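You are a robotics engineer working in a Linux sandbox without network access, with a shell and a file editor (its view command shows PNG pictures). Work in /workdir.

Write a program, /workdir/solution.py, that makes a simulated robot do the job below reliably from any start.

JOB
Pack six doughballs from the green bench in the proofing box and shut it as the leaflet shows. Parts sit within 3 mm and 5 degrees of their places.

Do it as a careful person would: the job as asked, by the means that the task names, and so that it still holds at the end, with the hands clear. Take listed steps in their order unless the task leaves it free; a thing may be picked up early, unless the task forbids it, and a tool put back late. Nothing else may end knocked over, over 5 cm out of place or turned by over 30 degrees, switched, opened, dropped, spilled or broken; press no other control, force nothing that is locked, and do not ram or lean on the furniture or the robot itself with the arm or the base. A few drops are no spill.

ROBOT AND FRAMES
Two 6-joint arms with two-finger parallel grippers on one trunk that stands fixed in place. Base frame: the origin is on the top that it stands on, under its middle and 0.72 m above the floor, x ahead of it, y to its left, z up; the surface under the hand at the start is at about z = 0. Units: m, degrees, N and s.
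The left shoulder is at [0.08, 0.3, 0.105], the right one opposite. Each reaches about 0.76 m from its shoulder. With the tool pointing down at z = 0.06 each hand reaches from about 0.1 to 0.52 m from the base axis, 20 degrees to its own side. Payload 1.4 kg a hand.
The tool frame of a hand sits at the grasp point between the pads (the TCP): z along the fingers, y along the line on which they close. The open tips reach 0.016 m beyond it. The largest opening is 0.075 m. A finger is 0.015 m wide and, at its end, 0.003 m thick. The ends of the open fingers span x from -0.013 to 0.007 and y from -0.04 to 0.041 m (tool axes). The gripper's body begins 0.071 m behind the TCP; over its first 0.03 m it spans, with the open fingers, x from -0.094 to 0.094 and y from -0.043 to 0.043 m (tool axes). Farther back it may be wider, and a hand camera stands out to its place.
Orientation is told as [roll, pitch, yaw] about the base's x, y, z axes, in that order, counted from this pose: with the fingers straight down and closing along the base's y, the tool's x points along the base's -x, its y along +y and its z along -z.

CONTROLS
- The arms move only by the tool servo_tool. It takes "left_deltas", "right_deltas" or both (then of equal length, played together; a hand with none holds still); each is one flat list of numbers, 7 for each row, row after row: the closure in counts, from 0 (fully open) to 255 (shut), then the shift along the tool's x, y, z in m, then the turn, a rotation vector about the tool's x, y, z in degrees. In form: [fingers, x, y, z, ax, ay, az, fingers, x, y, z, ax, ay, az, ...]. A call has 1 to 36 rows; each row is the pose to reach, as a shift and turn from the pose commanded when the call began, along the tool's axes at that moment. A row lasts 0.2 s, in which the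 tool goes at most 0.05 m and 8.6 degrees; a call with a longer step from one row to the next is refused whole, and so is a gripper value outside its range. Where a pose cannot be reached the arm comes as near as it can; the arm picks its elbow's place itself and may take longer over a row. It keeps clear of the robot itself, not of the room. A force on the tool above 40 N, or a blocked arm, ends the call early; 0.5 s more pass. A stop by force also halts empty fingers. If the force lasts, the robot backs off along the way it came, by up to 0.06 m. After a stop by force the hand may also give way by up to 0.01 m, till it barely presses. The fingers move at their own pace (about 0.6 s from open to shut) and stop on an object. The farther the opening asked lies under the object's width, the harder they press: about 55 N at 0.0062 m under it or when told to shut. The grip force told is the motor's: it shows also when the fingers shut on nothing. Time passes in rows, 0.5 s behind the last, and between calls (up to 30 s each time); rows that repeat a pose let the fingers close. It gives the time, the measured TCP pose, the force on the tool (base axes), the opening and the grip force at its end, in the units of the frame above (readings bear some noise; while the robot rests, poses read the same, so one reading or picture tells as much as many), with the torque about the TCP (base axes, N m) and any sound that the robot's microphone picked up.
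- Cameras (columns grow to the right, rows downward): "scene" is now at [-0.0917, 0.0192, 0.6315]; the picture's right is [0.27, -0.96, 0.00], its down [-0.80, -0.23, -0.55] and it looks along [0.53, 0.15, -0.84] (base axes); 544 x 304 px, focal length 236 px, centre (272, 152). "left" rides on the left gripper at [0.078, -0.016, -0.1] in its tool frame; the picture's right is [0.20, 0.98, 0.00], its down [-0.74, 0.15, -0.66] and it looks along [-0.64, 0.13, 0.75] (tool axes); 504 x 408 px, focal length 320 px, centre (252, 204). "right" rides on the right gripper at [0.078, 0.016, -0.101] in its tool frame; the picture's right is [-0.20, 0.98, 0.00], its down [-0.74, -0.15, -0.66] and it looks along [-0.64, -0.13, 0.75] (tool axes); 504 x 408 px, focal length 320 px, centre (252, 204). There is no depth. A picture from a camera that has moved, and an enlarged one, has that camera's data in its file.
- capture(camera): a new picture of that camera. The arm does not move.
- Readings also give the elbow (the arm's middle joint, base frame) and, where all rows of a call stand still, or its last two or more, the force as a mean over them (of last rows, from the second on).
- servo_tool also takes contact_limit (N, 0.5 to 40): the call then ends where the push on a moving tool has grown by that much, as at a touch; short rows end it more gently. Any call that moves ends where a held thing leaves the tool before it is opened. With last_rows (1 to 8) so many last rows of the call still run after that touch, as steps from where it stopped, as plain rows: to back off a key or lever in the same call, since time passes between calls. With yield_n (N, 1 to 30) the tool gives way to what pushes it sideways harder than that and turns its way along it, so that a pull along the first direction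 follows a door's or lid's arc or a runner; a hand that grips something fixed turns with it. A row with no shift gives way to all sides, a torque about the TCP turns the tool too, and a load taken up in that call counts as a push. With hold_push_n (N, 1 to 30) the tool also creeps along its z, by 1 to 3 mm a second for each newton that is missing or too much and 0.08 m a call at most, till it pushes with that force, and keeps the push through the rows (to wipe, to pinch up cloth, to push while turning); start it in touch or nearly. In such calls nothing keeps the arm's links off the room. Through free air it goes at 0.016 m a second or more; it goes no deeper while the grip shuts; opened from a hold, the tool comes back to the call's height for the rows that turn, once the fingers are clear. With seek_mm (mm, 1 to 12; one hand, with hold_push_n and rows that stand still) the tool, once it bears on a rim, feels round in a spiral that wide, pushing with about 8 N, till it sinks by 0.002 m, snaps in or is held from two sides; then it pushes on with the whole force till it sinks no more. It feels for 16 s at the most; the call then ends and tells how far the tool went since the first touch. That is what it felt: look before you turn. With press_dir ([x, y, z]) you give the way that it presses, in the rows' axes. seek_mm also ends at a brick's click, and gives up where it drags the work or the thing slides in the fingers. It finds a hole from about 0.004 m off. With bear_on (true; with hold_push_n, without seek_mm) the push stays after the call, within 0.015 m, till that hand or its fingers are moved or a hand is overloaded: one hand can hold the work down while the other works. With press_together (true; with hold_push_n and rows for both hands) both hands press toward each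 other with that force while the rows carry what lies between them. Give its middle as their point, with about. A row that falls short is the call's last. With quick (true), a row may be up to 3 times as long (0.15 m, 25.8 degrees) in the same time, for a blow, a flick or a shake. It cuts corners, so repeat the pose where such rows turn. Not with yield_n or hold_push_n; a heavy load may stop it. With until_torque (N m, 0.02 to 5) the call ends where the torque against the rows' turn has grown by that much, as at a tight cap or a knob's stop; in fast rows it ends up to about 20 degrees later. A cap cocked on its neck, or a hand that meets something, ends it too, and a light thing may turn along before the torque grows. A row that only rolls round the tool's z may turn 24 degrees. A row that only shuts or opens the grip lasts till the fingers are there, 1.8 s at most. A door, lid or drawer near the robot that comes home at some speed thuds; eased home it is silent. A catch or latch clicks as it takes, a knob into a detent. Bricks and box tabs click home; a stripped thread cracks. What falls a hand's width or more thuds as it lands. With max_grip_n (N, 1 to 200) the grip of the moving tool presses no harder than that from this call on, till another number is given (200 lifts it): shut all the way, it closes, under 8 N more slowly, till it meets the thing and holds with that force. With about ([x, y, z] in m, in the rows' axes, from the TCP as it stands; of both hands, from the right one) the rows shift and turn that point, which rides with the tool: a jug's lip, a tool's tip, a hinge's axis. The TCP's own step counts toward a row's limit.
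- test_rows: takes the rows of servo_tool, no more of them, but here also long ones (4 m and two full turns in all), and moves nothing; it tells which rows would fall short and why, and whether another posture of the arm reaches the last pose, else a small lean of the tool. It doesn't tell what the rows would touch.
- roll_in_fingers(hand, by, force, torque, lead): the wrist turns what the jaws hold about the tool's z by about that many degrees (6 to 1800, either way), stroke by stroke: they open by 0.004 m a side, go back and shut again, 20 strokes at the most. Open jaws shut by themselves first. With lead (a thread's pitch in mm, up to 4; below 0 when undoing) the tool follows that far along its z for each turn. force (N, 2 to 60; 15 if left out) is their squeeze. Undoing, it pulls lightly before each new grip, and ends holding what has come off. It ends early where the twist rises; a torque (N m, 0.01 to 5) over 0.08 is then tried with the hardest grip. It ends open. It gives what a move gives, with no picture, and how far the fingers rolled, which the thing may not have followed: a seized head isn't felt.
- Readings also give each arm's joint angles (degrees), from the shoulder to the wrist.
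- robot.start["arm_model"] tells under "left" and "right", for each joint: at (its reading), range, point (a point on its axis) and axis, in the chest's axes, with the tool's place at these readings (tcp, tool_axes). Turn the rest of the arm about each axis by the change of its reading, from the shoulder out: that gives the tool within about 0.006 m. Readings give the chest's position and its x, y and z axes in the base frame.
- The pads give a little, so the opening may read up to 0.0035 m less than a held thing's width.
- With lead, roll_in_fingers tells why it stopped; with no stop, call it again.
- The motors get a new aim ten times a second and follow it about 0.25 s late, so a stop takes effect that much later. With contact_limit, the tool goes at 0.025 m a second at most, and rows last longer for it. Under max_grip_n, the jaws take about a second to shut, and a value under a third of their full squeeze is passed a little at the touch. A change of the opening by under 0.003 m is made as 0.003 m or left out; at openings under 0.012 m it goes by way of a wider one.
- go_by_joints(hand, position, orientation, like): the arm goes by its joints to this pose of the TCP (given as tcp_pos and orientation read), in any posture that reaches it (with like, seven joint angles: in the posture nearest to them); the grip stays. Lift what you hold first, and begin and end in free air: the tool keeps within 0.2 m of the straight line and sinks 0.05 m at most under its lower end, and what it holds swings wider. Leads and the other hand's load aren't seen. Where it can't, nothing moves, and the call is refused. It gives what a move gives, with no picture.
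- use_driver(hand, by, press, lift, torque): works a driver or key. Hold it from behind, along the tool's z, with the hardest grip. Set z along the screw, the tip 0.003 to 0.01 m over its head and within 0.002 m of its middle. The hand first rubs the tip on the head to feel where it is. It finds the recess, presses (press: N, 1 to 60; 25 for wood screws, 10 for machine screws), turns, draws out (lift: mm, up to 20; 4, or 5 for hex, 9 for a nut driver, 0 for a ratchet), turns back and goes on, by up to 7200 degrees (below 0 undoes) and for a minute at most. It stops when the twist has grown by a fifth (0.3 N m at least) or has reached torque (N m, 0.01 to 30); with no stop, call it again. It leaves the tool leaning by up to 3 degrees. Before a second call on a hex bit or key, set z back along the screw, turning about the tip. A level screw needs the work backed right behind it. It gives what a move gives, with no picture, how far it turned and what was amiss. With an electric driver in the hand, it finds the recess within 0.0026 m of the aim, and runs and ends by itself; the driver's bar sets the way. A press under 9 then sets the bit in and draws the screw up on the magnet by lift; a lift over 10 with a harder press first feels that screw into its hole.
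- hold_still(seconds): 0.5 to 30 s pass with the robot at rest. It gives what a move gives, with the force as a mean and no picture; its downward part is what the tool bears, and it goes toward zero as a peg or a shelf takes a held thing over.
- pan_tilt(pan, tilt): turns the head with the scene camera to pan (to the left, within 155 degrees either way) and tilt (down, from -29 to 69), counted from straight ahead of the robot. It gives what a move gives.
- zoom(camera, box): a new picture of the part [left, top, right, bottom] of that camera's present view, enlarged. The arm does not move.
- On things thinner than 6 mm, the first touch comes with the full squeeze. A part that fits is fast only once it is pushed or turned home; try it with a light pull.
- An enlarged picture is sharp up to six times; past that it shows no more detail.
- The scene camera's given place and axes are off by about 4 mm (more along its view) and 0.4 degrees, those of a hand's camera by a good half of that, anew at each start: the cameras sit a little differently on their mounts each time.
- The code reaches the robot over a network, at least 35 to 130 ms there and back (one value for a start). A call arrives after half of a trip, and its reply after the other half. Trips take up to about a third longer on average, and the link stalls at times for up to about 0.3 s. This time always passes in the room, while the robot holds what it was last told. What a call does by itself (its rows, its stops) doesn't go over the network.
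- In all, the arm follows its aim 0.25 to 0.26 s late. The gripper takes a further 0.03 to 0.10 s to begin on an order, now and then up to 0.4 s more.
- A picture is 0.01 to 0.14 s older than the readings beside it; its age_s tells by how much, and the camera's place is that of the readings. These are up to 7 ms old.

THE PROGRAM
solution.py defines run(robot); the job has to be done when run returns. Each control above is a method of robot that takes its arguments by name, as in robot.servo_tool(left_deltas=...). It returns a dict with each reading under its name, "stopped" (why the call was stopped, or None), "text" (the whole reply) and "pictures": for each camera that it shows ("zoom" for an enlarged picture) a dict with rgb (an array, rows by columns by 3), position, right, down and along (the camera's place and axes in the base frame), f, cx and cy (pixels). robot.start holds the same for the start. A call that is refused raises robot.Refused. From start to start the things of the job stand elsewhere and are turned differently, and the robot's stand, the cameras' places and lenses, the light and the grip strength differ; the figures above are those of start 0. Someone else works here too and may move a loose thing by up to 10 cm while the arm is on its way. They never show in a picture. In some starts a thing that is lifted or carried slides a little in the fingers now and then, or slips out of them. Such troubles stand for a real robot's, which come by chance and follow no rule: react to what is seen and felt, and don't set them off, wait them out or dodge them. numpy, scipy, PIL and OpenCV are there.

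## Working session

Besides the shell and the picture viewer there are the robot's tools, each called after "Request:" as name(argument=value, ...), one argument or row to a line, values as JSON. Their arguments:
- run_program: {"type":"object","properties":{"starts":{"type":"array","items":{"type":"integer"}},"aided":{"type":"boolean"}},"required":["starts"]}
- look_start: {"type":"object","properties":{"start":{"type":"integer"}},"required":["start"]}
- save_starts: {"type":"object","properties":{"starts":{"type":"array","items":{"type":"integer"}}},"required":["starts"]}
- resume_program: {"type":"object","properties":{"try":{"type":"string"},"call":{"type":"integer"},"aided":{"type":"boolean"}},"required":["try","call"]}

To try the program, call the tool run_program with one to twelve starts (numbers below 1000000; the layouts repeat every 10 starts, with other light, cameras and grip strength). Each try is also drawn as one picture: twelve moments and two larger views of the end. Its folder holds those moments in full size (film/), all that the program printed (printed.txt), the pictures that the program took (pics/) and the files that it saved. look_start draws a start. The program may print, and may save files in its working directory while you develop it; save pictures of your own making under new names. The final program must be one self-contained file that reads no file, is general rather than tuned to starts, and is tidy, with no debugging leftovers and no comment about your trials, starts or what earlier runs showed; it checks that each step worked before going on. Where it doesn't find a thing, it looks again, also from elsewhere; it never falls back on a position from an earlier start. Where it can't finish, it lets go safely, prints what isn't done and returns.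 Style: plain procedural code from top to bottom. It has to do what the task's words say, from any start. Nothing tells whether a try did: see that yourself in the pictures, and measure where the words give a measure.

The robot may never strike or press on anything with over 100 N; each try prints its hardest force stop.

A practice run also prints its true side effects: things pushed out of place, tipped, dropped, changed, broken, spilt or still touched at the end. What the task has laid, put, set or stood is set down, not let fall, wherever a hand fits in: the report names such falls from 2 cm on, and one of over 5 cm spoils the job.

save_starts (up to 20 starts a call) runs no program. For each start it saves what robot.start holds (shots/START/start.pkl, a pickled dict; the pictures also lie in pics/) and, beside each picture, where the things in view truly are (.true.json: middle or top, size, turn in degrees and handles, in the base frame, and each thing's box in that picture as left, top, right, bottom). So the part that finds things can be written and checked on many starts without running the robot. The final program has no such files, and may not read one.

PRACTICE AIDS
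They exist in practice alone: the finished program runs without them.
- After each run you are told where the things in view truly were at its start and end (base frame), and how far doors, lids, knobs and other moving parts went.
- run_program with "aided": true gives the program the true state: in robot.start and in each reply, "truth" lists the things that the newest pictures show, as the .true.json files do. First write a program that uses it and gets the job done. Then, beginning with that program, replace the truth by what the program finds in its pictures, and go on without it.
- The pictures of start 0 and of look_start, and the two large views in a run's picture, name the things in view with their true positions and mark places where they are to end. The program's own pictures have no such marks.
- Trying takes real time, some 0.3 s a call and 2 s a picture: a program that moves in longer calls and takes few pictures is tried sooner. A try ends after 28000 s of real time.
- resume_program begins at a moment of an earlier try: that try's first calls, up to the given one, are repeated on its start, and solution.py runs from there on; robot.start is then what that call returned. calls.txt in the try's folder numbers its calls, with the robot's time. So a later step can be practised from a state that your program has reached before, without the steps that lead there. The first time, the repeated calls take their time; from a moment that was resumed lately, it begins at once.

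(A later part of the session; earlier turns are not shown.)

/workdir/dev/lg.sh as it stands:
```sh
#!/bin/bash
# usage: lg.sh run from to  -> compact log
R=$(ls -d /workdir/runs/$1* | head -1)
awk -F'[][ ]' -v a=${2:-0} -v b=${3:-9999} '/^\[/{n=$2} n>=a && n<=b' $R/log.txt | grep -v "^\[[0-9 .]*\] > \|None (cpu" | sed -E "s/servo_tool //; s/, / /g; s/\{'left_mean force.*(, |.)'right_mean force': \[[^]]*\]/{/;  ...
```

Request:
run_program(
  starts=[21,22,23,24,25,26,27,28,29,30,31,32],
)

```text
start 21: the simulator could not run this start; take another

start 22: the program ran to its end; ended at 353 s after 274 calls; force stops 0; side effects: none; picture: runs/029_start22/film.png
truly, at the start (base frame, m): doughball middle [0.209, 0.512, 0.028]; proofing box top [0.387, 0.156, 0.004], turned -90.0 degrees; doughball middle [0.307, 0.624, 0.028]; doughball middle [0.307, 0.398, 0.028]; doughball middle [0.209, 0.624, 0.028]; proofing box middle [0.387, 0.156, 0.045], turned -90.0 degrees; proofing box lid middle [0.377, -0.205, 0.019], turned -77.0 degrees; vent bung middle [0.167, 0.099, 0.029], turned -174.0 degrees; locking peg middle [0.153, 0.228, 0.027], turned -174.0 degrees; locking peg middle [0.16, 0.163, 0.027], turned -174.0 degrees; proofing leaflet middle [0.522, 0.538, 0.133], turned -91.0 degrees; red towel middle [0.299, -0.548, 0.022], its own corners [[0.256, -0.653, 0.026], [0.387, -0.613, 0.003], [0.309, -0.586, 0.06], [0.2, -0.44, 0.003]], 19% lying open; peg block middle [0.16, 0.163, 0.013], turned -174.0 degrees
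truly, at the end (base frame, m): doughball middle [0.442, 0.084, 0.032]; proofing box middle [0.387, 0.156, 0.045], turned -90.0 degrees; proofing box lid middle [0.387, 0.156, 0.101], turned -90.0 degrees; vent bung middle [0.387, 0.071, 0.102], turned -148.0 degrees; locking peg middle [0.254, 0.156, 0.095], turned 146.0 degrees; locking peg middle [0.52, 0.157, 0.095], turned -168.0 degrees; red towel middle [0.299, -0.548, 0.022], its own corners [[0.256, -0.653, 0.026], [0.387, -0.613, 0.003], [0.309, -0.586, 0.06], [0.2, -0.44, 0.003]], 19% lying open; peg block middle [0.162, 0.165, 0.013], turned -173.0 degrees; proofing leaflet middle [0.522, 0.538, 0.133], turned -91.0 degrees; fire grate middle [0.243, 0.852, 0.018], turned 0.0 degrees
Done: six doughballs are in the box; lid, pegs and bung are home.

start 23: the simulator could not run this start; take another

start 24: the program ran to its end; ended at 357 s after 268 calls; force stops 0; side effects: none; picture: runs/029_start24/film.png
truly, at the start (base frame, m): doughball middle [0.307, 0.398, 0.028]; proofing box top [0.397, 0.151, 0.004], turned -90.0 degrees; doughball middle [0.307, 0.624, 0.028]; doughball middle [0.209, 0.399, 0.028]; doughball middle [0.209, 0.512, 0.028]; doughball middle [0.209, 0.624, 0.028]; proofing box middle [0.397, 0.151, 0.045], turned -90.0 degrees; proofing box lid middle [0.336, -0.215, 0.019], turned -79.0 degrees; vent bung middle [0.175, 0.061, 0.029], turned -160.0 degrees; locking peg middle [0.132, 0.184, 0.027], turned -160.0 degrees; locking peg middle [0.154, 0.123, 0.027], turned -160.0 degrees; proofing leaflet middle [0.532, 0.54, 0.133], turned -91.0 degrees; red towel middle [0.299, -0.548, 0.022], its own corners [[0.256, -0.653, 0.026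], [0.387, -0.613, 0.003], [0.309, -0.586, 0.06], [0.2, -0.44, 0.003]], 19% lying open; peg block middle [0.154, 0.123, 0.013], turned -160.0 degrees
truly, at the end (base frame, m): doughball middle [0.453, 0.073, 0.032]; proofing box middle [0.397, 0.151, 0.045], turned -90.0 degrees; proofing box lid middle [0.397, 0.151, 0.101], turned -90.0 degrees; vent bung middle [0.396, 0.066, 0.102], turned -134.0 degrees; locking peg middle [0.264, 0.151, 0.095], turned 151.0 degrees; locking peg middle [0.53, 0.151, 0.095], turned -123.0 degrees; red towel middle [0.299, -0.548, 0.022], its own corners [[0.256, -0.653, 0.026], [0.387, -0.613, 0.003], [0.309, -0.586, 0.06], [0.2, -0.44, 0.003]], 19% lying open; proofing leaflet middle [0.532, 0.54, 0.133], turned -91.0 degrees; peg block middle [0.155, 0.121, 0.013], turned -160.0 degrees; fire grate middle [0.243, 0.852, 0.018], turned 0.0 degrees
Done: six doughballs are in the box; lid, pegs and bung are home.

start 25: the simulator could not run this start; take another

start 26: the program ran to its end; ended at 338 s after 316 calls; force stops 0; side effects: none; picture: runs/029_start26/film.png
truly, at the start (base frame, m): proofing box top [0.395, 0.167, 0.004], turned -91.0 degrees; doughball middle [0.307, 0.624, 0.028]; doughball middle [0.209, 0.624, 0.028]; doughball middle [0.307, 0.398, 0.028]; doughball middle [0.209, 0.512, 0.028]; proofing box middle [0.395, 0.167, 0.045], turned -91.0 degrees; proofing box lid middle [0.342, -0.166, 0.019], turned -88.0 degrees; vent bung middle [0.14, 0.088, 0.029], turned 161.0 degrees; locking peg middle [0.182, 0.21, 0.027], turned 161.0 degrees; locking peg middle [0.161, 0.149, 0.027], turned 161.0 degrees; red towel middle [0.299, -0.548, 0.022],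 its own corners [[0.256, -0.653, 0.026], [0.387, -0.613, 0.003], [0.309, -0.586, 0.06], [0.2, -0.44, 0.003]], 19% lying open; peg block middle [0.161, 0.149, 0.013], turned 161.0 degrees; proofing leaflet middle [0.574, 0.543, 0.133], turned -90.0 degrees; filler stopper middle [0.475, -0.535, -0.158], turned 180.0 degrees; basil pot middle [0.575, -0.54, -0.122], turned -90.0 degrees
truly, at the end (base frame, m): doughball middle [0.449, 0.093, 0.032]; proofing box middle [0.395, 0.167, 0.045], turned -91.0 degrees; proofing box lid middle [0.396, 0.167, 0.101], turned -91.0 degrees; vent bung middle [0.142, 0.089, 0.029], turned 162.0 degrees; locking peg middle [0.184, 0.211, 0.027], turned 161.0 degrees; locking peg middle [0.528, 0.165, 0.095], turned -179.0 degrees; red towel middle [0.299, -0.548, 0.022], its own corners [[0.256, -0.653, 0.026], [0.387, -0.613, 0.003], [0.309, -0.586, 0.06], [0.2, -0.44, 0.003]], 19% lying open; peg block middle [0.163, 0.15, 0.013], turned 161.0 degrees; proofing leaflet middle [0.574, 0.543, 0.133], turned -90.0 degrees; fire grate middle [0.243, 0.852, 0.018], turned 0.0 degrees
trying again, as the left hand can't bring a peg to its hole
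trying again, as the left hand can't bring a peg to its hole
trying again, as the left hand can't bring a peg to its hole
trying again, as the left hand can't bring a peg to its hole
trying again, as the left hand can't bring a peg to its hole
trying again, as the left hand can't bring a peg to its hole
trying again, as the left hand can't bring a peg to its hole
Not done: fitting the pegs, fitting the bung (a peg is not home).

start 27: the program ran to its end; ended at 348 s after 262 calls; force stops 0; side effects: none; picture: runs/029_start27/film.png
truly, at the start (base frame, m): doughball middle [0.307, 0.51, 0.027]; proofing box top [0.428, 0.163, 0.004], turned -91.0 degrees; doughball middle [0.209, 0.512, 0.028]; doughball middle [0.307, 0.624, 0.028]; doughball middle [0.307, 0.398, 0.028]; doughball middle [0.209, 0.624, 0.028]; proofing box middle [0.428, 0.163, 0.045], turned -91.0 degrees; proofing box lid middle [0.348, -0.217, 0.019], turned -95.0 degrees; vent bung middle [0.163, 0.093, 0.029], turned 150.0 degrees; locking peg middle [0.229, 0.206, 0.027], turned 150.0 degrees; locking peg middle [0.196, 0.149, 0.027], turned 150.0 degrees; peg block middle [0.196, 0.149, 0.013], turned 150.0 degrees; proofing leaflet middle [0.564, 0.54, 0.133], turned -90.0 degrees; red towel middle [0.299, -0.548, 0.022], its own corners [[0.256, -0.653, 0.026], [0.387, -0.613, 0.003], [0.309, -0.586, 0.06], [0.2, -0.44, 0.003]], 19% lying open; filler stopper middle [0.475, -0.535, -0.158], turned 180.0 degrees; basil pot middle [0.575, -0.54, -0.122], turned -90.0 degrees
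truly, at the end (base frame, m): doughball middle [0.484, 0.082, 0.032]; proofing box middle [0.428, 0.163, 0.045], turned -91.0 degrees; proofing box lid middle [0.428, 0.162, 0.101], turned -91.0 degrees; vent bung middle [0.427, 0.077, 0.102], turned -179.0 degrees; locking peg middle [0.295, 0.165, 0.095], turned 128.0 degrees; locking peg middle [0.561, 0.16, 0.095], turned 160.0 degrees; red towel middle [0.299, -0.548, 0.022], its own corners [[0.256, -0.653, 0.026], [0.387, -0.613, 0.003], [0.309, -0.586, 0.06], [0.2, -0.44, 0.003]], 19% lying open; peg block middle [0.199, 0.15, 0.013], turned 149.0 degrees; proofing leaflet middle [0.564, 0.54, 0.133], turned -90.0 degrees; fire grate middle [0.243, 0.852, 0.018], turned 0.0 degrees
Done: six doughballs are in the box; lid, pegs and bung are home.

start 28: the simulator could not run this start; take another

start 29: the program ran to its end; ended at 365 s after 269 calls; force stops 0; side effects: none; picture: runs/029_start29/film.png
truly, at the start (base frame, m): proofing box top [0.415, 0.159, 0.004], turned -87.0 degrees; doughball middle [0.307, 0.624, 0.028]; doughball middle [0.209, 0.399, 0.028]; doughball middle [0.307, 0.398, 0.028]; doughball middle [0.209, 0.624, 0.028]; doughball middle [0.209, 0.512, 0.028]; proofing box middle [0.415, 0.159, 0.045], turned -87.0 degrees; proofing box lid middle [0.425, -0.214, 0.019], turned -78.0 degrees; vent bung middle [0.182, 0.123, 0.029], turned 171.0 degrees; locking peg middle [0.202, 0.252, 0.027], turned 171.0 degrees; locking peg middle [0.192, 0.187, 0.027], turned 171.0 degrees; peg block middle [0.192, 0.187, 0.013], turned 171.0 degrees; red towel middle [0.299, -0.548, 0.022], its own corners [[0.256, -0.653, 0.026], [0.387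, -0.613, 0.003], [0.309, -0.586, 0.06], [0.2, -0.44, 0.003]], 19% lying open; proofing leaflet middle [0.564, 0.54, 0.133], turned -90.0 degrees; filler stopper middle [0.475, -0.535, -0.158], turned 180.0 degrees; basil pot middle [0.575, -0.54, -0.122], turned -90.0 degrees
truly, at the end (base frame, m): proofing box middle [0.415, 0.159, 0.045], turned -87.0 degrees; proofing box lid middle [0.415, 0.16, 0.101], turned -87.0 degrees; vent bung middle [0.419, 0.075, 0.102], turned -166.0 degrees; locking peg middle [0.548, 0.166, 0.095], turned 148.0 degrees; locking peg middle [0.282, 0.152, 0.095], turned 158.0 degrees; red towel middle [0.299, -0.548, 0.022], its own corners [[0.256, -0.653, 0.026], [0.387, -0.613, 0.003], [0.309, -0.586, 0.06], [0.2, -0.44, 0.003]], 19% lying open; peg block middle [0.194, 0.187, 0.013], turned 172.0 degrees; proofing leaflet middle [0.564, 0.54, 0.133], turned -90.0 degrees; fire grate middle [0.243, 0.852, 0.018], turned 0.0 degrees
Done: six doughballs are in the box; lid, pegs and bung are home.

start 30: the program ran to its end; ended at 378 s after 274 calls; force stops 0; side effects: none; picture: runs/029_start30/film.png
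truly, at the start (base frame, m): doughball middle [0.209, 0.512, 0.028]; proofing box top [0.41, 0.16, 0.004], turned -93.0 degrees; doughball middle [0.307, 0.624, 0.028]; doughball middle [0.307, 0.398, 0.028]; doughball middle [0.209, 0.624, 0.028]; doughball middle [0.209, 0.399, 0.028]; proofing box middle [0.41, 0.16, 0.045], turned -93.0 degrees; proofing box lid middle [0.355, -0.183, 0.019], turned -87.0 degrees; vent bung middle [0.129, 0.093, 0.029], turned 161.0 degrees; locking peg middle [0.173, 0.215, 0.027], turned 161.0 degrees; locking peg middle [0.151, 0.154, 0.027], turned 161.0 degrees; red towel middle [0.299, -0.548, 0.022], its own corners [[0.256, -0.653, 0.026], [0.387, -0.613, 0.003], [0.309, -0.586, 0.06], [0.2, -0.44, 0.003]], 19% lying open; proofing leaflet middle [0.564, 0.54, 0.133], turned -90.0 degrees; peg block middle [0.151, 0.154, 0.013], turned 161.0 degrees
truly, at the end (base frame, m): doughball middle [0.462, 0.078, 0.032]; proofing box middle [0.41, 0.16, 0.045], turned -93.0 degrees; proofing box lid middle [0.41, 0.16, 0.101], turned -93.0 degrees; vent bung middle [0.406, 0.076, 0.102], turned -161.0 degrees; locking peg middle [0.277, 0.167, 0.095], turned 135.0 degrees; locking peg middle [0.543, 0.154, 0.095], turned 173.0 degrees; red towel middle [0.299, -0.548, 0.022], its own corners [[0.256, -0.653, 0.026], [0.387, -0.613, 0.003], [0.309, -0.586, 0.06], [0.2, -0.44, 0.003]], 19% lying open; peg block middle [0.151, 0.154, 0.013], turned 161.0 degrees; proofing leaflet middle [0.564, 0.54, 0.133], turned -90.0 degrees; fire grate middle [0.243, 0.852, 0.018], turned 0.0 degrees
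Done: six doughballs are in the box; lid, pegs and bung are home.

start 31: the program ran to its end; ended at 377 s after 274 calls; force stops 0; side effects: none; picture: runs/029_start31/film.png
truly, at the start (base frame, m): proofing box top [0.4, 0.17, 0.004], turned -90.0 degrees; doughball middle [0.307, 0.51, 0.027]; doughball middle [0.209, 0.512, 0.028]; doughball middle [0.307, 0.624, 0.028]; doughball middle [0.307, 0.398, 0.028]; doughball middle [0.209, 0.624, 0.028]; proofing box middle [0.4, 0.17, 0.045], turned -90.0 degrees; proofing box lid middle [0.405, -0.155, 0.019], turned -88.0 degrees; vent bung middle [0.161, 0.056, 0.029], turned 178.0 degrees; locking peg middle [0.165, 0.186, 0.027], turned 178.0 degrees; locking peg middle [0.163, 0.121, 0.027], turned 178.0 degrees; proofing leaflet middle [0.564, 0.54, 0.133], turned -90.0 degrees; red towel middle [0.299, -0.548, 0.022], its own corners [[0.256, -0.653, 0.026], [0.387, -0.613, 0.003], [0.309, -0.586, 0.06], [0.2, -0.44, 0.003]], 19% lying open; peg block middle [0.163, 0.121, 0.013], turned 178.0 degrees; filler stopper middle [0.475, -0.535, -0.158], turned 180.0 degrees; basil pot middle [0.575, -0.54, -0.122], turned -90.0 degrees
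truly, at the end (base frame, m): doughball middle [0.454, 0.089, 0.032]; proofing box middle [0.4, 0.17, 0.045], turned -90.0 degrees; proofing box lid middle [0.4, 0.17, 0.101], turned -90.0 degrees; vent bung middle [0.4, 0.085, 0.102], turned -148.0 degrees; locking peg middle [0.267, 0.17, 0.095], turned 163.0 degrees; locking peg middle [0.533, 0.17, 0.095], turned -148.0 degrees; red towel middle [0.299, -0.548, 0.022], its own corners [[0.256, -0.653, 0.026], [0.387, -0.613, 0.003], [0.309, -0.586, 0.06], [0.2, -0.44, 0.003]], 19% lying open; peg block middle [0.163, 0.121, 0.013], turned 178.0 degrees; proofing leaflet middle [0.564, 0.54, 0.133], turned -90.0 degrees; fire grate middle [0.243, 0.852, 0.018], turned 0.0 degrees
Done: six doughballs are in the box; lid, pegs and bung are home.

start 32: the simulator could not run this start; take another
```

```bash
cd /workdir; cat src/e_plugs.py; W=170 dev/lg.sh 029_start26 0 10000 | tail -80
```

```text
# ---------------------------------------------------------------- the pegs and the bung

PLUG_CRUISE = 0.175
PLUG_ROOM = 0.02  # how much wider than a plug's head the fingers open


def plug_hulls(kind, pose):
    return [carry(pose, body) for body in plug_bodies(kind)]


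def plug_solids(plugs):
    return [block(pose, (-PLUGS[kind][0], -PLUGS[kind][0], 0), (PLUGS[kind][0],) * 2 + PLUGS[kind][1:2])
            for kind, pose in plugs]


def lid_solids():
    lid = pose_of("lid")
    return [block(lid, (-HALF_X, -HALF_Y, -RIM), (HALF_X, HALF_Y, 0)),
            block(lid, (-TAB_X, -TAB_Y, -0.02), (TAB_X, TAB_Y, 0)), block(lid, -HANDLE, HANDLE)]


def fit_plug(shot, kind, guess, doubt, search, hidden=(), with_shank=False):
    """The pose of the peg or bung that is about here, or None."""
    pixel = distance(camera_pose(shot), guess) / shot["f"]
    result = fit(shot, plug_edges(kind, with_shank), guess, doubt, free_view(shot, hidden), search,
                 max(1, 0.0003 / pixel))
    return result["pose"] if result["share"] > 0.55 and result["count"] > 20 else None


def plug_spots(shot, kind):
    """Poses in which pegs or the bung may stand in their block, by colour alone."""
    radius, height = PLUGS[kind][:2]
    places = spots(shot, kind, BLOCK_TOP + 0.6 * height, radius, free_view(shot, lid_hulls()))
    poses = [frame((*place[:2], BLOCK_TOP)) for place in places]
    return [pose for pose in poses if clearance(pose[None, :3, 3], lid_solids()) > 0.01
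            and np.linalg.norm(pose[:2, 3] - S["left"]["points"][0, :2]) < 0.5]


def find_plugs():
    """The pegs and the bung that the head's camera sees standing in their block."""
    whole, plugs = look("scene"), []
    for kind in PLUGS:
        for guess in plug_spots(whole, kind)[:4]:
            shot = look("scene", guess[None, :3, 3], 0.03)
            pose = fit_plug(shot, kind, guess, spread([0.005, 0.005, 0.001], 0.5), 0.006)
            if pose is not None and all(distance(pose, other) > 0.015 for _, other in plugs):
                plugs.append((kind, pose))
    return plugs


def plug_hold(kind, lean):
    """The hand's pose in the frame of a plug that it holds by the head."""
    return hand_pose((0, 0, 0.0115), 0, lean) @ frame((0.002, 0, -0.009))


def best_yaw(place, hold, points, solids, rise, yaws):
    """The cost and yaw of the best way to have the hold at this place, or None."""
    options = []
    for yaw in yaws:
        room = clearance(carry(level(place, yaw) @ hold, points), solids)
        if room > 0.002:
            options.append((abs(yaw - yaws.mean()) / 90 + 200 * max(0, 0.012 - room), yaw))
    for cost, yaw in sorted(options):
        pose = level(place, yaw) @ hold
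        outward = (pose[:3, 3] - S["left"]["points"][0]) * (1, 1, 0)
        outward *= 0.008 / np.linalg.norm(outward)
        if all(solve("left", shifted(pose, shift)) is not None
               for shift in (0 * outward, outward + (0, 0, rise))) and can_come_down("left", pose):
            return cost, yaw
    return None


def plug_plan(kind, seat, plugs):
    """Which plug to take, with what hold, and the hand's yaws at the block and at the seat."""
    points = gripper_points("left", 2 * PLUGS[kind][0] + PLUG_ROOM)
    place, plans = carry(pose_of("lid"), seat), []
    for lean in (15, 20, 10, 25, 30, 0, 35, 40):
        if plans and min(plan[0] for plan in plans) < abs(lean - 15) / 20 + 0.2:
            break
        hold = plug_hold(kind, lean)
        put = best_yaw(place, hold, points, seat_solids(), 0.035,
                       bearing_of("left", frame(place)) + np.arange(-60, 61, 10))
        for plug in plugs if put else ():
            solids = lid_solids() + robot_solids() + plug_solids(p for p in plugs if p is not plug)
            take = plug[0] == kind and best_yaw(
                plug[1][:3, 3], hold, points, solids, 0.045,
                bearing_of("left", plug[1]) + np.arange(-120, 121, 10))
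            if take:
                plans.append((take[0] + put[0] + abs(lean - 15) / 20, plug[1], hold, take[1], put[1]))
    if not plans:
        raise Trouble("the left hand can't bring a %s to its hole" % kind)
    return min(plans, key=lambda plan: plan[0])[1:]


def seat_solids():
    """What stands up from the shut lid, and the lid itself a little lower than it is."""
    lid = pose_of("lid")
    return [block(lid, (-TAB_X, -HALF_Y, -RIM), (TAB_X, HALF_Y, -0.01)), block(lid, -HANDLE, HANDLE)] \
        + plug_solids((kind, lid @ frame(seat)) for kind, seat in S["fitted"])


def take_plug(kind, plug, hold, yaw):
    """Grip a standing plug by its head, with a last look from just above it."""
    S["left"]["opening"] = 2 * PLUGS[kind][0] + PLUG_ROOM
    travel("left", raised(level(plug[:3, 3], yaw) @ hold, 0.045), PLUG_CRUISE)
    for rise, doubt in ((0.028, 0.008), (0, 0.002)):
        shot = look("left", raised(plug, 0.009)[None, :3, 3], 0.02 + 2 * doubt)
        plug = fit_plug(shot, kind, plug, spread([doubt, doubt, 0.002], 0.7), 1.5 * doubt)
        if plug is None:
            raise Trouble("a %s is not where it was" % kind)
        plug = level(plug[:3, 3], yaw)
        settle("left", raised(plug @ hold, rise), 0.0012)
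    if abs(grip("left", 0) - 2 * PLUGS[kind][0]) > 0.005:
        raise Trouble("the fingers missed the %s" % kind)
    note_held("left", plug, PLUG_CRUISE)


def see_held_plug(kind, shot):
    """Measure how the plug sits in the hand."""
    if S["left"]["width"] < 0.006:
        del S["in hand"]
        raise Trouble("a %s slipped from the fingers" % kind)
    for shift, turn in ((0.002, 3), (0.005, 15)):
        plug = fit_plug(shot, kind, held("left"), spread(shift, turn), 2 * shift, with_shank=True)
        if plug is not None:
            S["in hand"] = inverse(tool_of("left")) @ plug
            return
    raise Trouble("the %s does not show between the fingers" % kind)


def over_seat(seat, yaw, height):
    """The hand's pose that has the held plug upright at this height over its seat."""
    return level(carry(pose_of("lid"), seat + (0, 0, height)), yaw) @ inverse(S["in hand"])


def off_seat(seat, plug):
    return carry(inverse(pose_of("lid")), plug[:3, 3]) - seat


def aim_plug(kind, seat, yaw):
    """Bring the plug's tip just over its hole, looking at both with the hand's camera."""
    length = PLUGS[kind][3]
    for height in (0.02, 0.008, 0.004, 0.004, 0.004):
        settle("left", over_seat(seat, yaw, length + height), 0.001 + height / 10, 0.1, 2)
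        shot = look("left", [carry(held("left"), (0, 0, 0.018)), carry(pose_of("lid"), seat)], 0.035)
        see_held_plug(kind, shot)
        if not measure_thing(shot, "lid", plug_hulls(kind, held("left")), 0.005, count=25):
            find("lid", plug_hulls(kind, held("left")))
        miss = off_seat(seat, held("left"))
        if miss[2] < length + 0.01 and np.hypot(*miss[:2]) < 0.001 and tilt_of(held("left")) < 2.5:
            break


def push(force, **options):
    """Press the held plug straight down; tells whether it was heard to snap in."""
    reply = servo("left", [np.eye(4)] * 12, hold_push_n=force,
                  press_dir=[float(x) for x in -tool_of("left")[2, :3]], **options)
    return any(sound in str(reply.get("heard")) for sound in ("snap", "click"))


def press_plug(kind, seat, yaw, in_hole):
    """Feel the held plug into its hole and press it home; tells whether it snapped in."""
    for _ in range(3):
        if not in_hole:
            aim_plug(kind, seat, yaw)
            if push(25, seek_mm=4):
                return True
        if off_seat(seat, held("left"))[2] < 0.5 * PLUGS[kind][3]:
            return push(30)
        go("left", raised(tool_of("left"), 0.015), speed=0.05)
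        in_hole = False
    raise Trouble("the %s does not go into its hole" % kind)


def plug_at(kind, seat):
    """The plug that the head's camera sees standing in this seat, or None."""
    guess = pose_of("lid") @ frame(seat)
    shot = look("scene", guess[None, :3, 3], 0.04)
    return fit_plug(shot, kind, guess, spread([0.0005, 0.0005, 0.005], 1), 0.006)


def fit_one_plug(kind, seat):
    """Go on until this seat holds its plug, flush and pressed home."""
    presses, snapped = 0, False
    for _ in range(7):
        try:
            travel("left", outlook("left", 45), PLUG_CRUISE)
            find("lid")
            standing = plug_at(kind, seat)
            if standing is not None and off_seat(seat, standing)[2] < 0.0025 and \
                    (snapped or presses > 1):
                S["fitted"].append((kind, seat))
                return
            plugs = find_plugs() if standing is None else [(kind, standing)]
            plug, hold, take_yaw, put_yaw = plug_plan(kind, seat, plugs)
            take_plug(kind, plug, hold, take_yaw if standing is None else put_yaw)
            if standing is None:
                go("left", raised(tool_of("left"), 0.03), speed=0.05)
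                travel("left", over_seat(seat, put_yaw, PLUGS[kind][3] + 0.035), PLUG_CRUISE)
                find("lid", plug_hulls(kind, held("left")))
            snapped = press_plug(kind, seat, put_yaw, standing is not None)
            presses += 1
            release("left", 0.035)
        except Trouble as trouble:
            recover("left", trouble)
    raise Trouble("a %s is not home" % kind)


def fit_pegs():
    for side in (1, -1):
        fit_one_plug("peg", np.array([side * HOLE_X, 0, 0]))


def fit_bung():
    fit_one_plug("bung", VENT)
[222 287.7] test left hand would fall short: row 1 (row 1: joint 4 at its end (1 is at the shoulder); short by .113 m and 32.0 degrees; another posture of the arm reaches
[224 287.7] < plug_plan RAISED Trouble("the left hand can't bring a peg to its hole")
[224 0] PRINT trying again as the left hand can't bring a peg to its hole
[225 287.7] left 3 [.2109 .4427 .1433] [.0 2.3 45.2] F [-1.7 -.9 -1.4] w .0571 .0 {}
[226 292.9] left 1 [.2122 .4439 .1474] [.0 2.1 45.1] F [-2.1 -.9 -.9] w .0571 .0 
[227 293.9] left 3 [.209 .443 .1462] [-.3 2.4 45.7] F [-.6 -.1 .9] w .0571 .2 
[228 295.3] fit scene f712 lid (.3960 .1686 .0948 yaw -1.0 tilt .1) n 387 share .88 step [ . . -. . . .]
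[229 295.3] fit scene f1145 edges (.2630 .1709 .0950 yaw -1.0 tilt .1) n 0 share .00 step [. . . . . .]
[231 295.3] fit scene f1145 edges (.1437 .0894 .0257 yaw -.0 tilt .1) n 61 share .87 step [ .5 .6 -.3 -. -. -. ]
[231 295.3] < find_plugs [[bung (.1437 .0894 .0257 yaw -.0 tilt .1)]] 
[237 295.3] test left hand would fall short: row 1 (row 1: joint 4 at its end (1 is at the shoulder); short by .121 m and 34.0 degrees; another posture of the arm reaches
[239 295.3] < plug_plan RAISED Trouble("the left hand can't bring a peg to its hole")
[239 0] PRINT trying again as the left hand can't bring a peg to its hole
[240 295.3] left 3 [.2092 .4427 .1458] [-.3 2.5 45.6] F [.7 .5 1.3] w .075 .1 {}
[241 300.6] left 1 [.2106 .4438 .1499] [-.3 2.3 45.6] F [-1.6 -1.6 -1.3] w .075 .1 
[242 301.6] left 2 [.2102 .4439 .1463] [-.3 2.5 45.6] F [-.4 .2 1.0] w .075 .0 
[243 302.8] fit scene f712 lid (.3960 .1686 .0948 yaw -1.0 tilt .1) n 388 share .88 step [ . . -. . . .]
[244 302.8] fit scene f1145 edges (.2630 .1709 .0950 yaw -1.0 tilt .1) n 0 share .00 step [. . . . . .]
[246 302.8] fit scene f1145 edges (.1437 .0894 .0257 yaw -.0 tilt .0) n 62 share .89 step [ .5 .6 -.3 -. -. -. ]
[246 302.8] < find_plugs [[bung (.1437 .0894 .0257 yaw -.0 tilt .0)]] 
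[252 302.8] test left hand would fall short: row 1 (row 1: joint 4 at its end (1 is at the shoulder); short by .112 m and 31.0 degrees; another posture of the arm reaches
[254 302.8] < plug_plan RAISED Trouble("the left hand can't bring a peg to its hole")
[254 0] PRINT trying again as the left hand can't bring a peg to its hole
[255 302.8] left 3 [.2099 .4434 .1453] [-.3 2.7 45.6] F [-.7 -.1 .5] w .075 .1 {}
[256 308.0] left 1 [.21 .4438 .1487] [-.3 2.5 45.6] F [.2 .3 -.7] w .075 .1 
[257 309.0] left 2 [.2105 .4435 .1464] [-.3 2.2 45.4] F [.0 1.2 .9] w .075 .1 
[258 310.2] fit scene f712 lid (.3960 .1686 .0948 yaw -1.0 tilt .1) n 388 share .88 step [-. -. . . . .]
[259 310.2] fit scene f1145 edges (.2630 .1709 .0950 yaw -1.0 tilt .1) n 0 share .00 step [. . . . . .]
[261 310.2] fit scene f1145 edges (.1437 .0894 .0257 yaw -.0 tilt .0) n 62 share .89 step [ .5 .6 -.3 -. -. -. ]
[261 310.2] < find_plugs [[bung (.1437 .0894 .0257 yaw -.0 tilt .0)]] 
[267 310.2] test left hand would fall short: row 1 (row 1: joint 4 at its end (1 is at the shoulder); short by .112 m and 31.0 degrees; another posture of the arm reaches
[269 310.2] < plug_plan RAISED Trouble("the left hand can't bring a peg to its hole")
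[269 0] PRINT trying again as the left hand can't bring a peg to its hole
[270 310.2] left 3 [.2103 .4433 .1462] [-.3 2.3 45.4] F [-.6 -1.2 .2] w .075 .1 {}
[271 315.1] left 1 [.2107 .4441 .149] [-.3 2.1 45.5] F [-1.8 -.7 -1.4] w .075 .0 
[272 316.1] left 2 [.2117 .4421 .1456] [-.3 2.3 45.2] F [-.1 .4 .4] w .075 .1 
[273 317.2] fit scene f712 lid (.3960 .1686 .0948 yaw -1.0 tilt .1) n 390 share .89 step [ . -. -. . . -.]
[274 317.2] fit scene f1145 edges (.2630 .1709 .0950 yaw -1.0 tilt .1) n 0 share .00 step [. . . . . .]
[276 317.2] fit scene f1145 edges (.1437 .0894 .0257 yaw -.0 tilt .1) n 61 share .87 step [ .5 .6 -.3 -. -.1 -. ]
[276 317.2] < find_plugs [[bung (.1437 .0894 .0257 yaw -.0 tilt .1)]] 
[282 317.2] test left hand would fall short: row 1 (row 1: joint 4 at its end (1 is at the shoulder); short by .123 m and 35.0 degrees; another posture of the arm reaches
[284 317.2] < plug_plan RAISED Trouble("the left hand can't bring a peg to its hole")
[284 0] PRINT trying again as the left hand can't bring a peg to its hole
[285 317.2] left 3 [.2109 .4417 .1449] [-.3 2.5 45.2] F [.2 .1 .4] w .075 .1 {}
[286 322.2] left 1 [.2118 .4424 .1487] [-.3 2.1 45.2] F [-1.2 -.9 -.7] w .075 .1 
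[287 323.2] left 2 [.2106 .4434 .1474] [-.1 2.2 45.6] F [1.0 .6 1.0] w .075 .0 
[288 324.3] fit scene f712 lid (.3960 .1686 .0948 yaw -1.0 tilt .1) n 390 share .89 step [-. . . . . .]
[289 324.3] fit scene f1145 edges (.2630 .1709 .0950 yaw -1.0 tilt .1) n 0 share .00 step [. . . . . .]
[291 324.3] fit scene f1145 edges (.1437 .0894 .0257 yaw -.0 tilt .1) n 62 share .89 step [ .5 .6 -.3 -. -. -. ]
[291 324.3] < find_plugs [[bung (.1437 .0894 .0257 yaw -.0 tilt .1)]] 
[297 324.3] test left hand would fall short: row 1 (row 1: joint 4 at its end (1 is at the shoulder); short by .13 m and 36.0 degrees; another posture of the arm reaches 
[299 324.3] < plug_plan RAISED Trouble("the left hand can't bring a peg to its hole")
[299 0] PRINT trying again as the left hand can't bring a peg to its hole
[300 324.3] left 3 [.2104 .4434 .1472] [-.1 2.3 45.6] F [-.2 .4 .2] w .075 .0 {}
[301 329.4] left 1 [.2111 .4441 .1506] [-.1 2.1 45.6] F [.2 -.5 -1.0] w .075 .1 
[302 330.3] left 2 [.209 .4423 .1453] [-.1 2.7 45.6] F [.7 .8 1.3] w .075 .0 
[303 331.5] fit scene f712 lid (.3960 .1686 .0948 yaw -1.0 tilt .1) n 390 share .89 step [-. -. . . . -.]
[304 331.5] fit scene f1145 edges (.2630 .1709 .0950 yaw -1.0 tilt .1) n 0 share .00 step [. . . . . .]
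[306 331.5] fit scene f1145 edges (.1437 .0894 .0257 yaw -.0 tilt .0) n 62 share .89 step [ .5 .6 -.3 -. -. -. ]
[306 331.5] < find_plugs [[bung (.1437 .0894 .0257 yaw -.0 tilt .0)]] 
[312 331.5] test left hand would fall short: row 1 (row 1: joint 4 at its end (1 is at the shoulder); short by .12 m and 34.0 degrees; another posture of the arm reaches 
[314 331.5] < plug_plan RAISED Trouble("the left hand can't bring a peg to its hole")
[314 0] PRINT trying again as the left hand can't bring a peg to its hole
[315 331.5] left 3 [.2087 .4421 .1446] [-.1 2.8 45.6] F [.0 .2 1.1] w .075 .0 {}
[316 336.5] left 1 [.2102 .4433 .1486] [-.1 2.5 45.6] F [-1.9 -2.0 -2.2] w .075 .1 
[316 337.5] < fit_one_plug RAISED Trouble('a peg is not home')
[316 0] PRINT Not done: fitting the pegs fitting the bung (a peg is not home).
Traceback (most recent call last):
 File "solution.py" line 1600 in run
 step()
 ~~~~^^
 File "solution.py" line 1556 in fit_pegs
 fit_one_plug("peg" np.array([side * HOLE_X 0 0]))
 ~~~~~~~~~~~~^^^^^^^^^^^^^^^^^^^^^^^^^^^^^^^^^^^^^^^^
 File "solution.py" line 1668 in g
 r = f(*a **k)
 File "solution.py" line 1551 in fit_one_plug
 raise Trouble("a %s is not home" % kind)
<run_path>.Trouble: a peg is not home
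```

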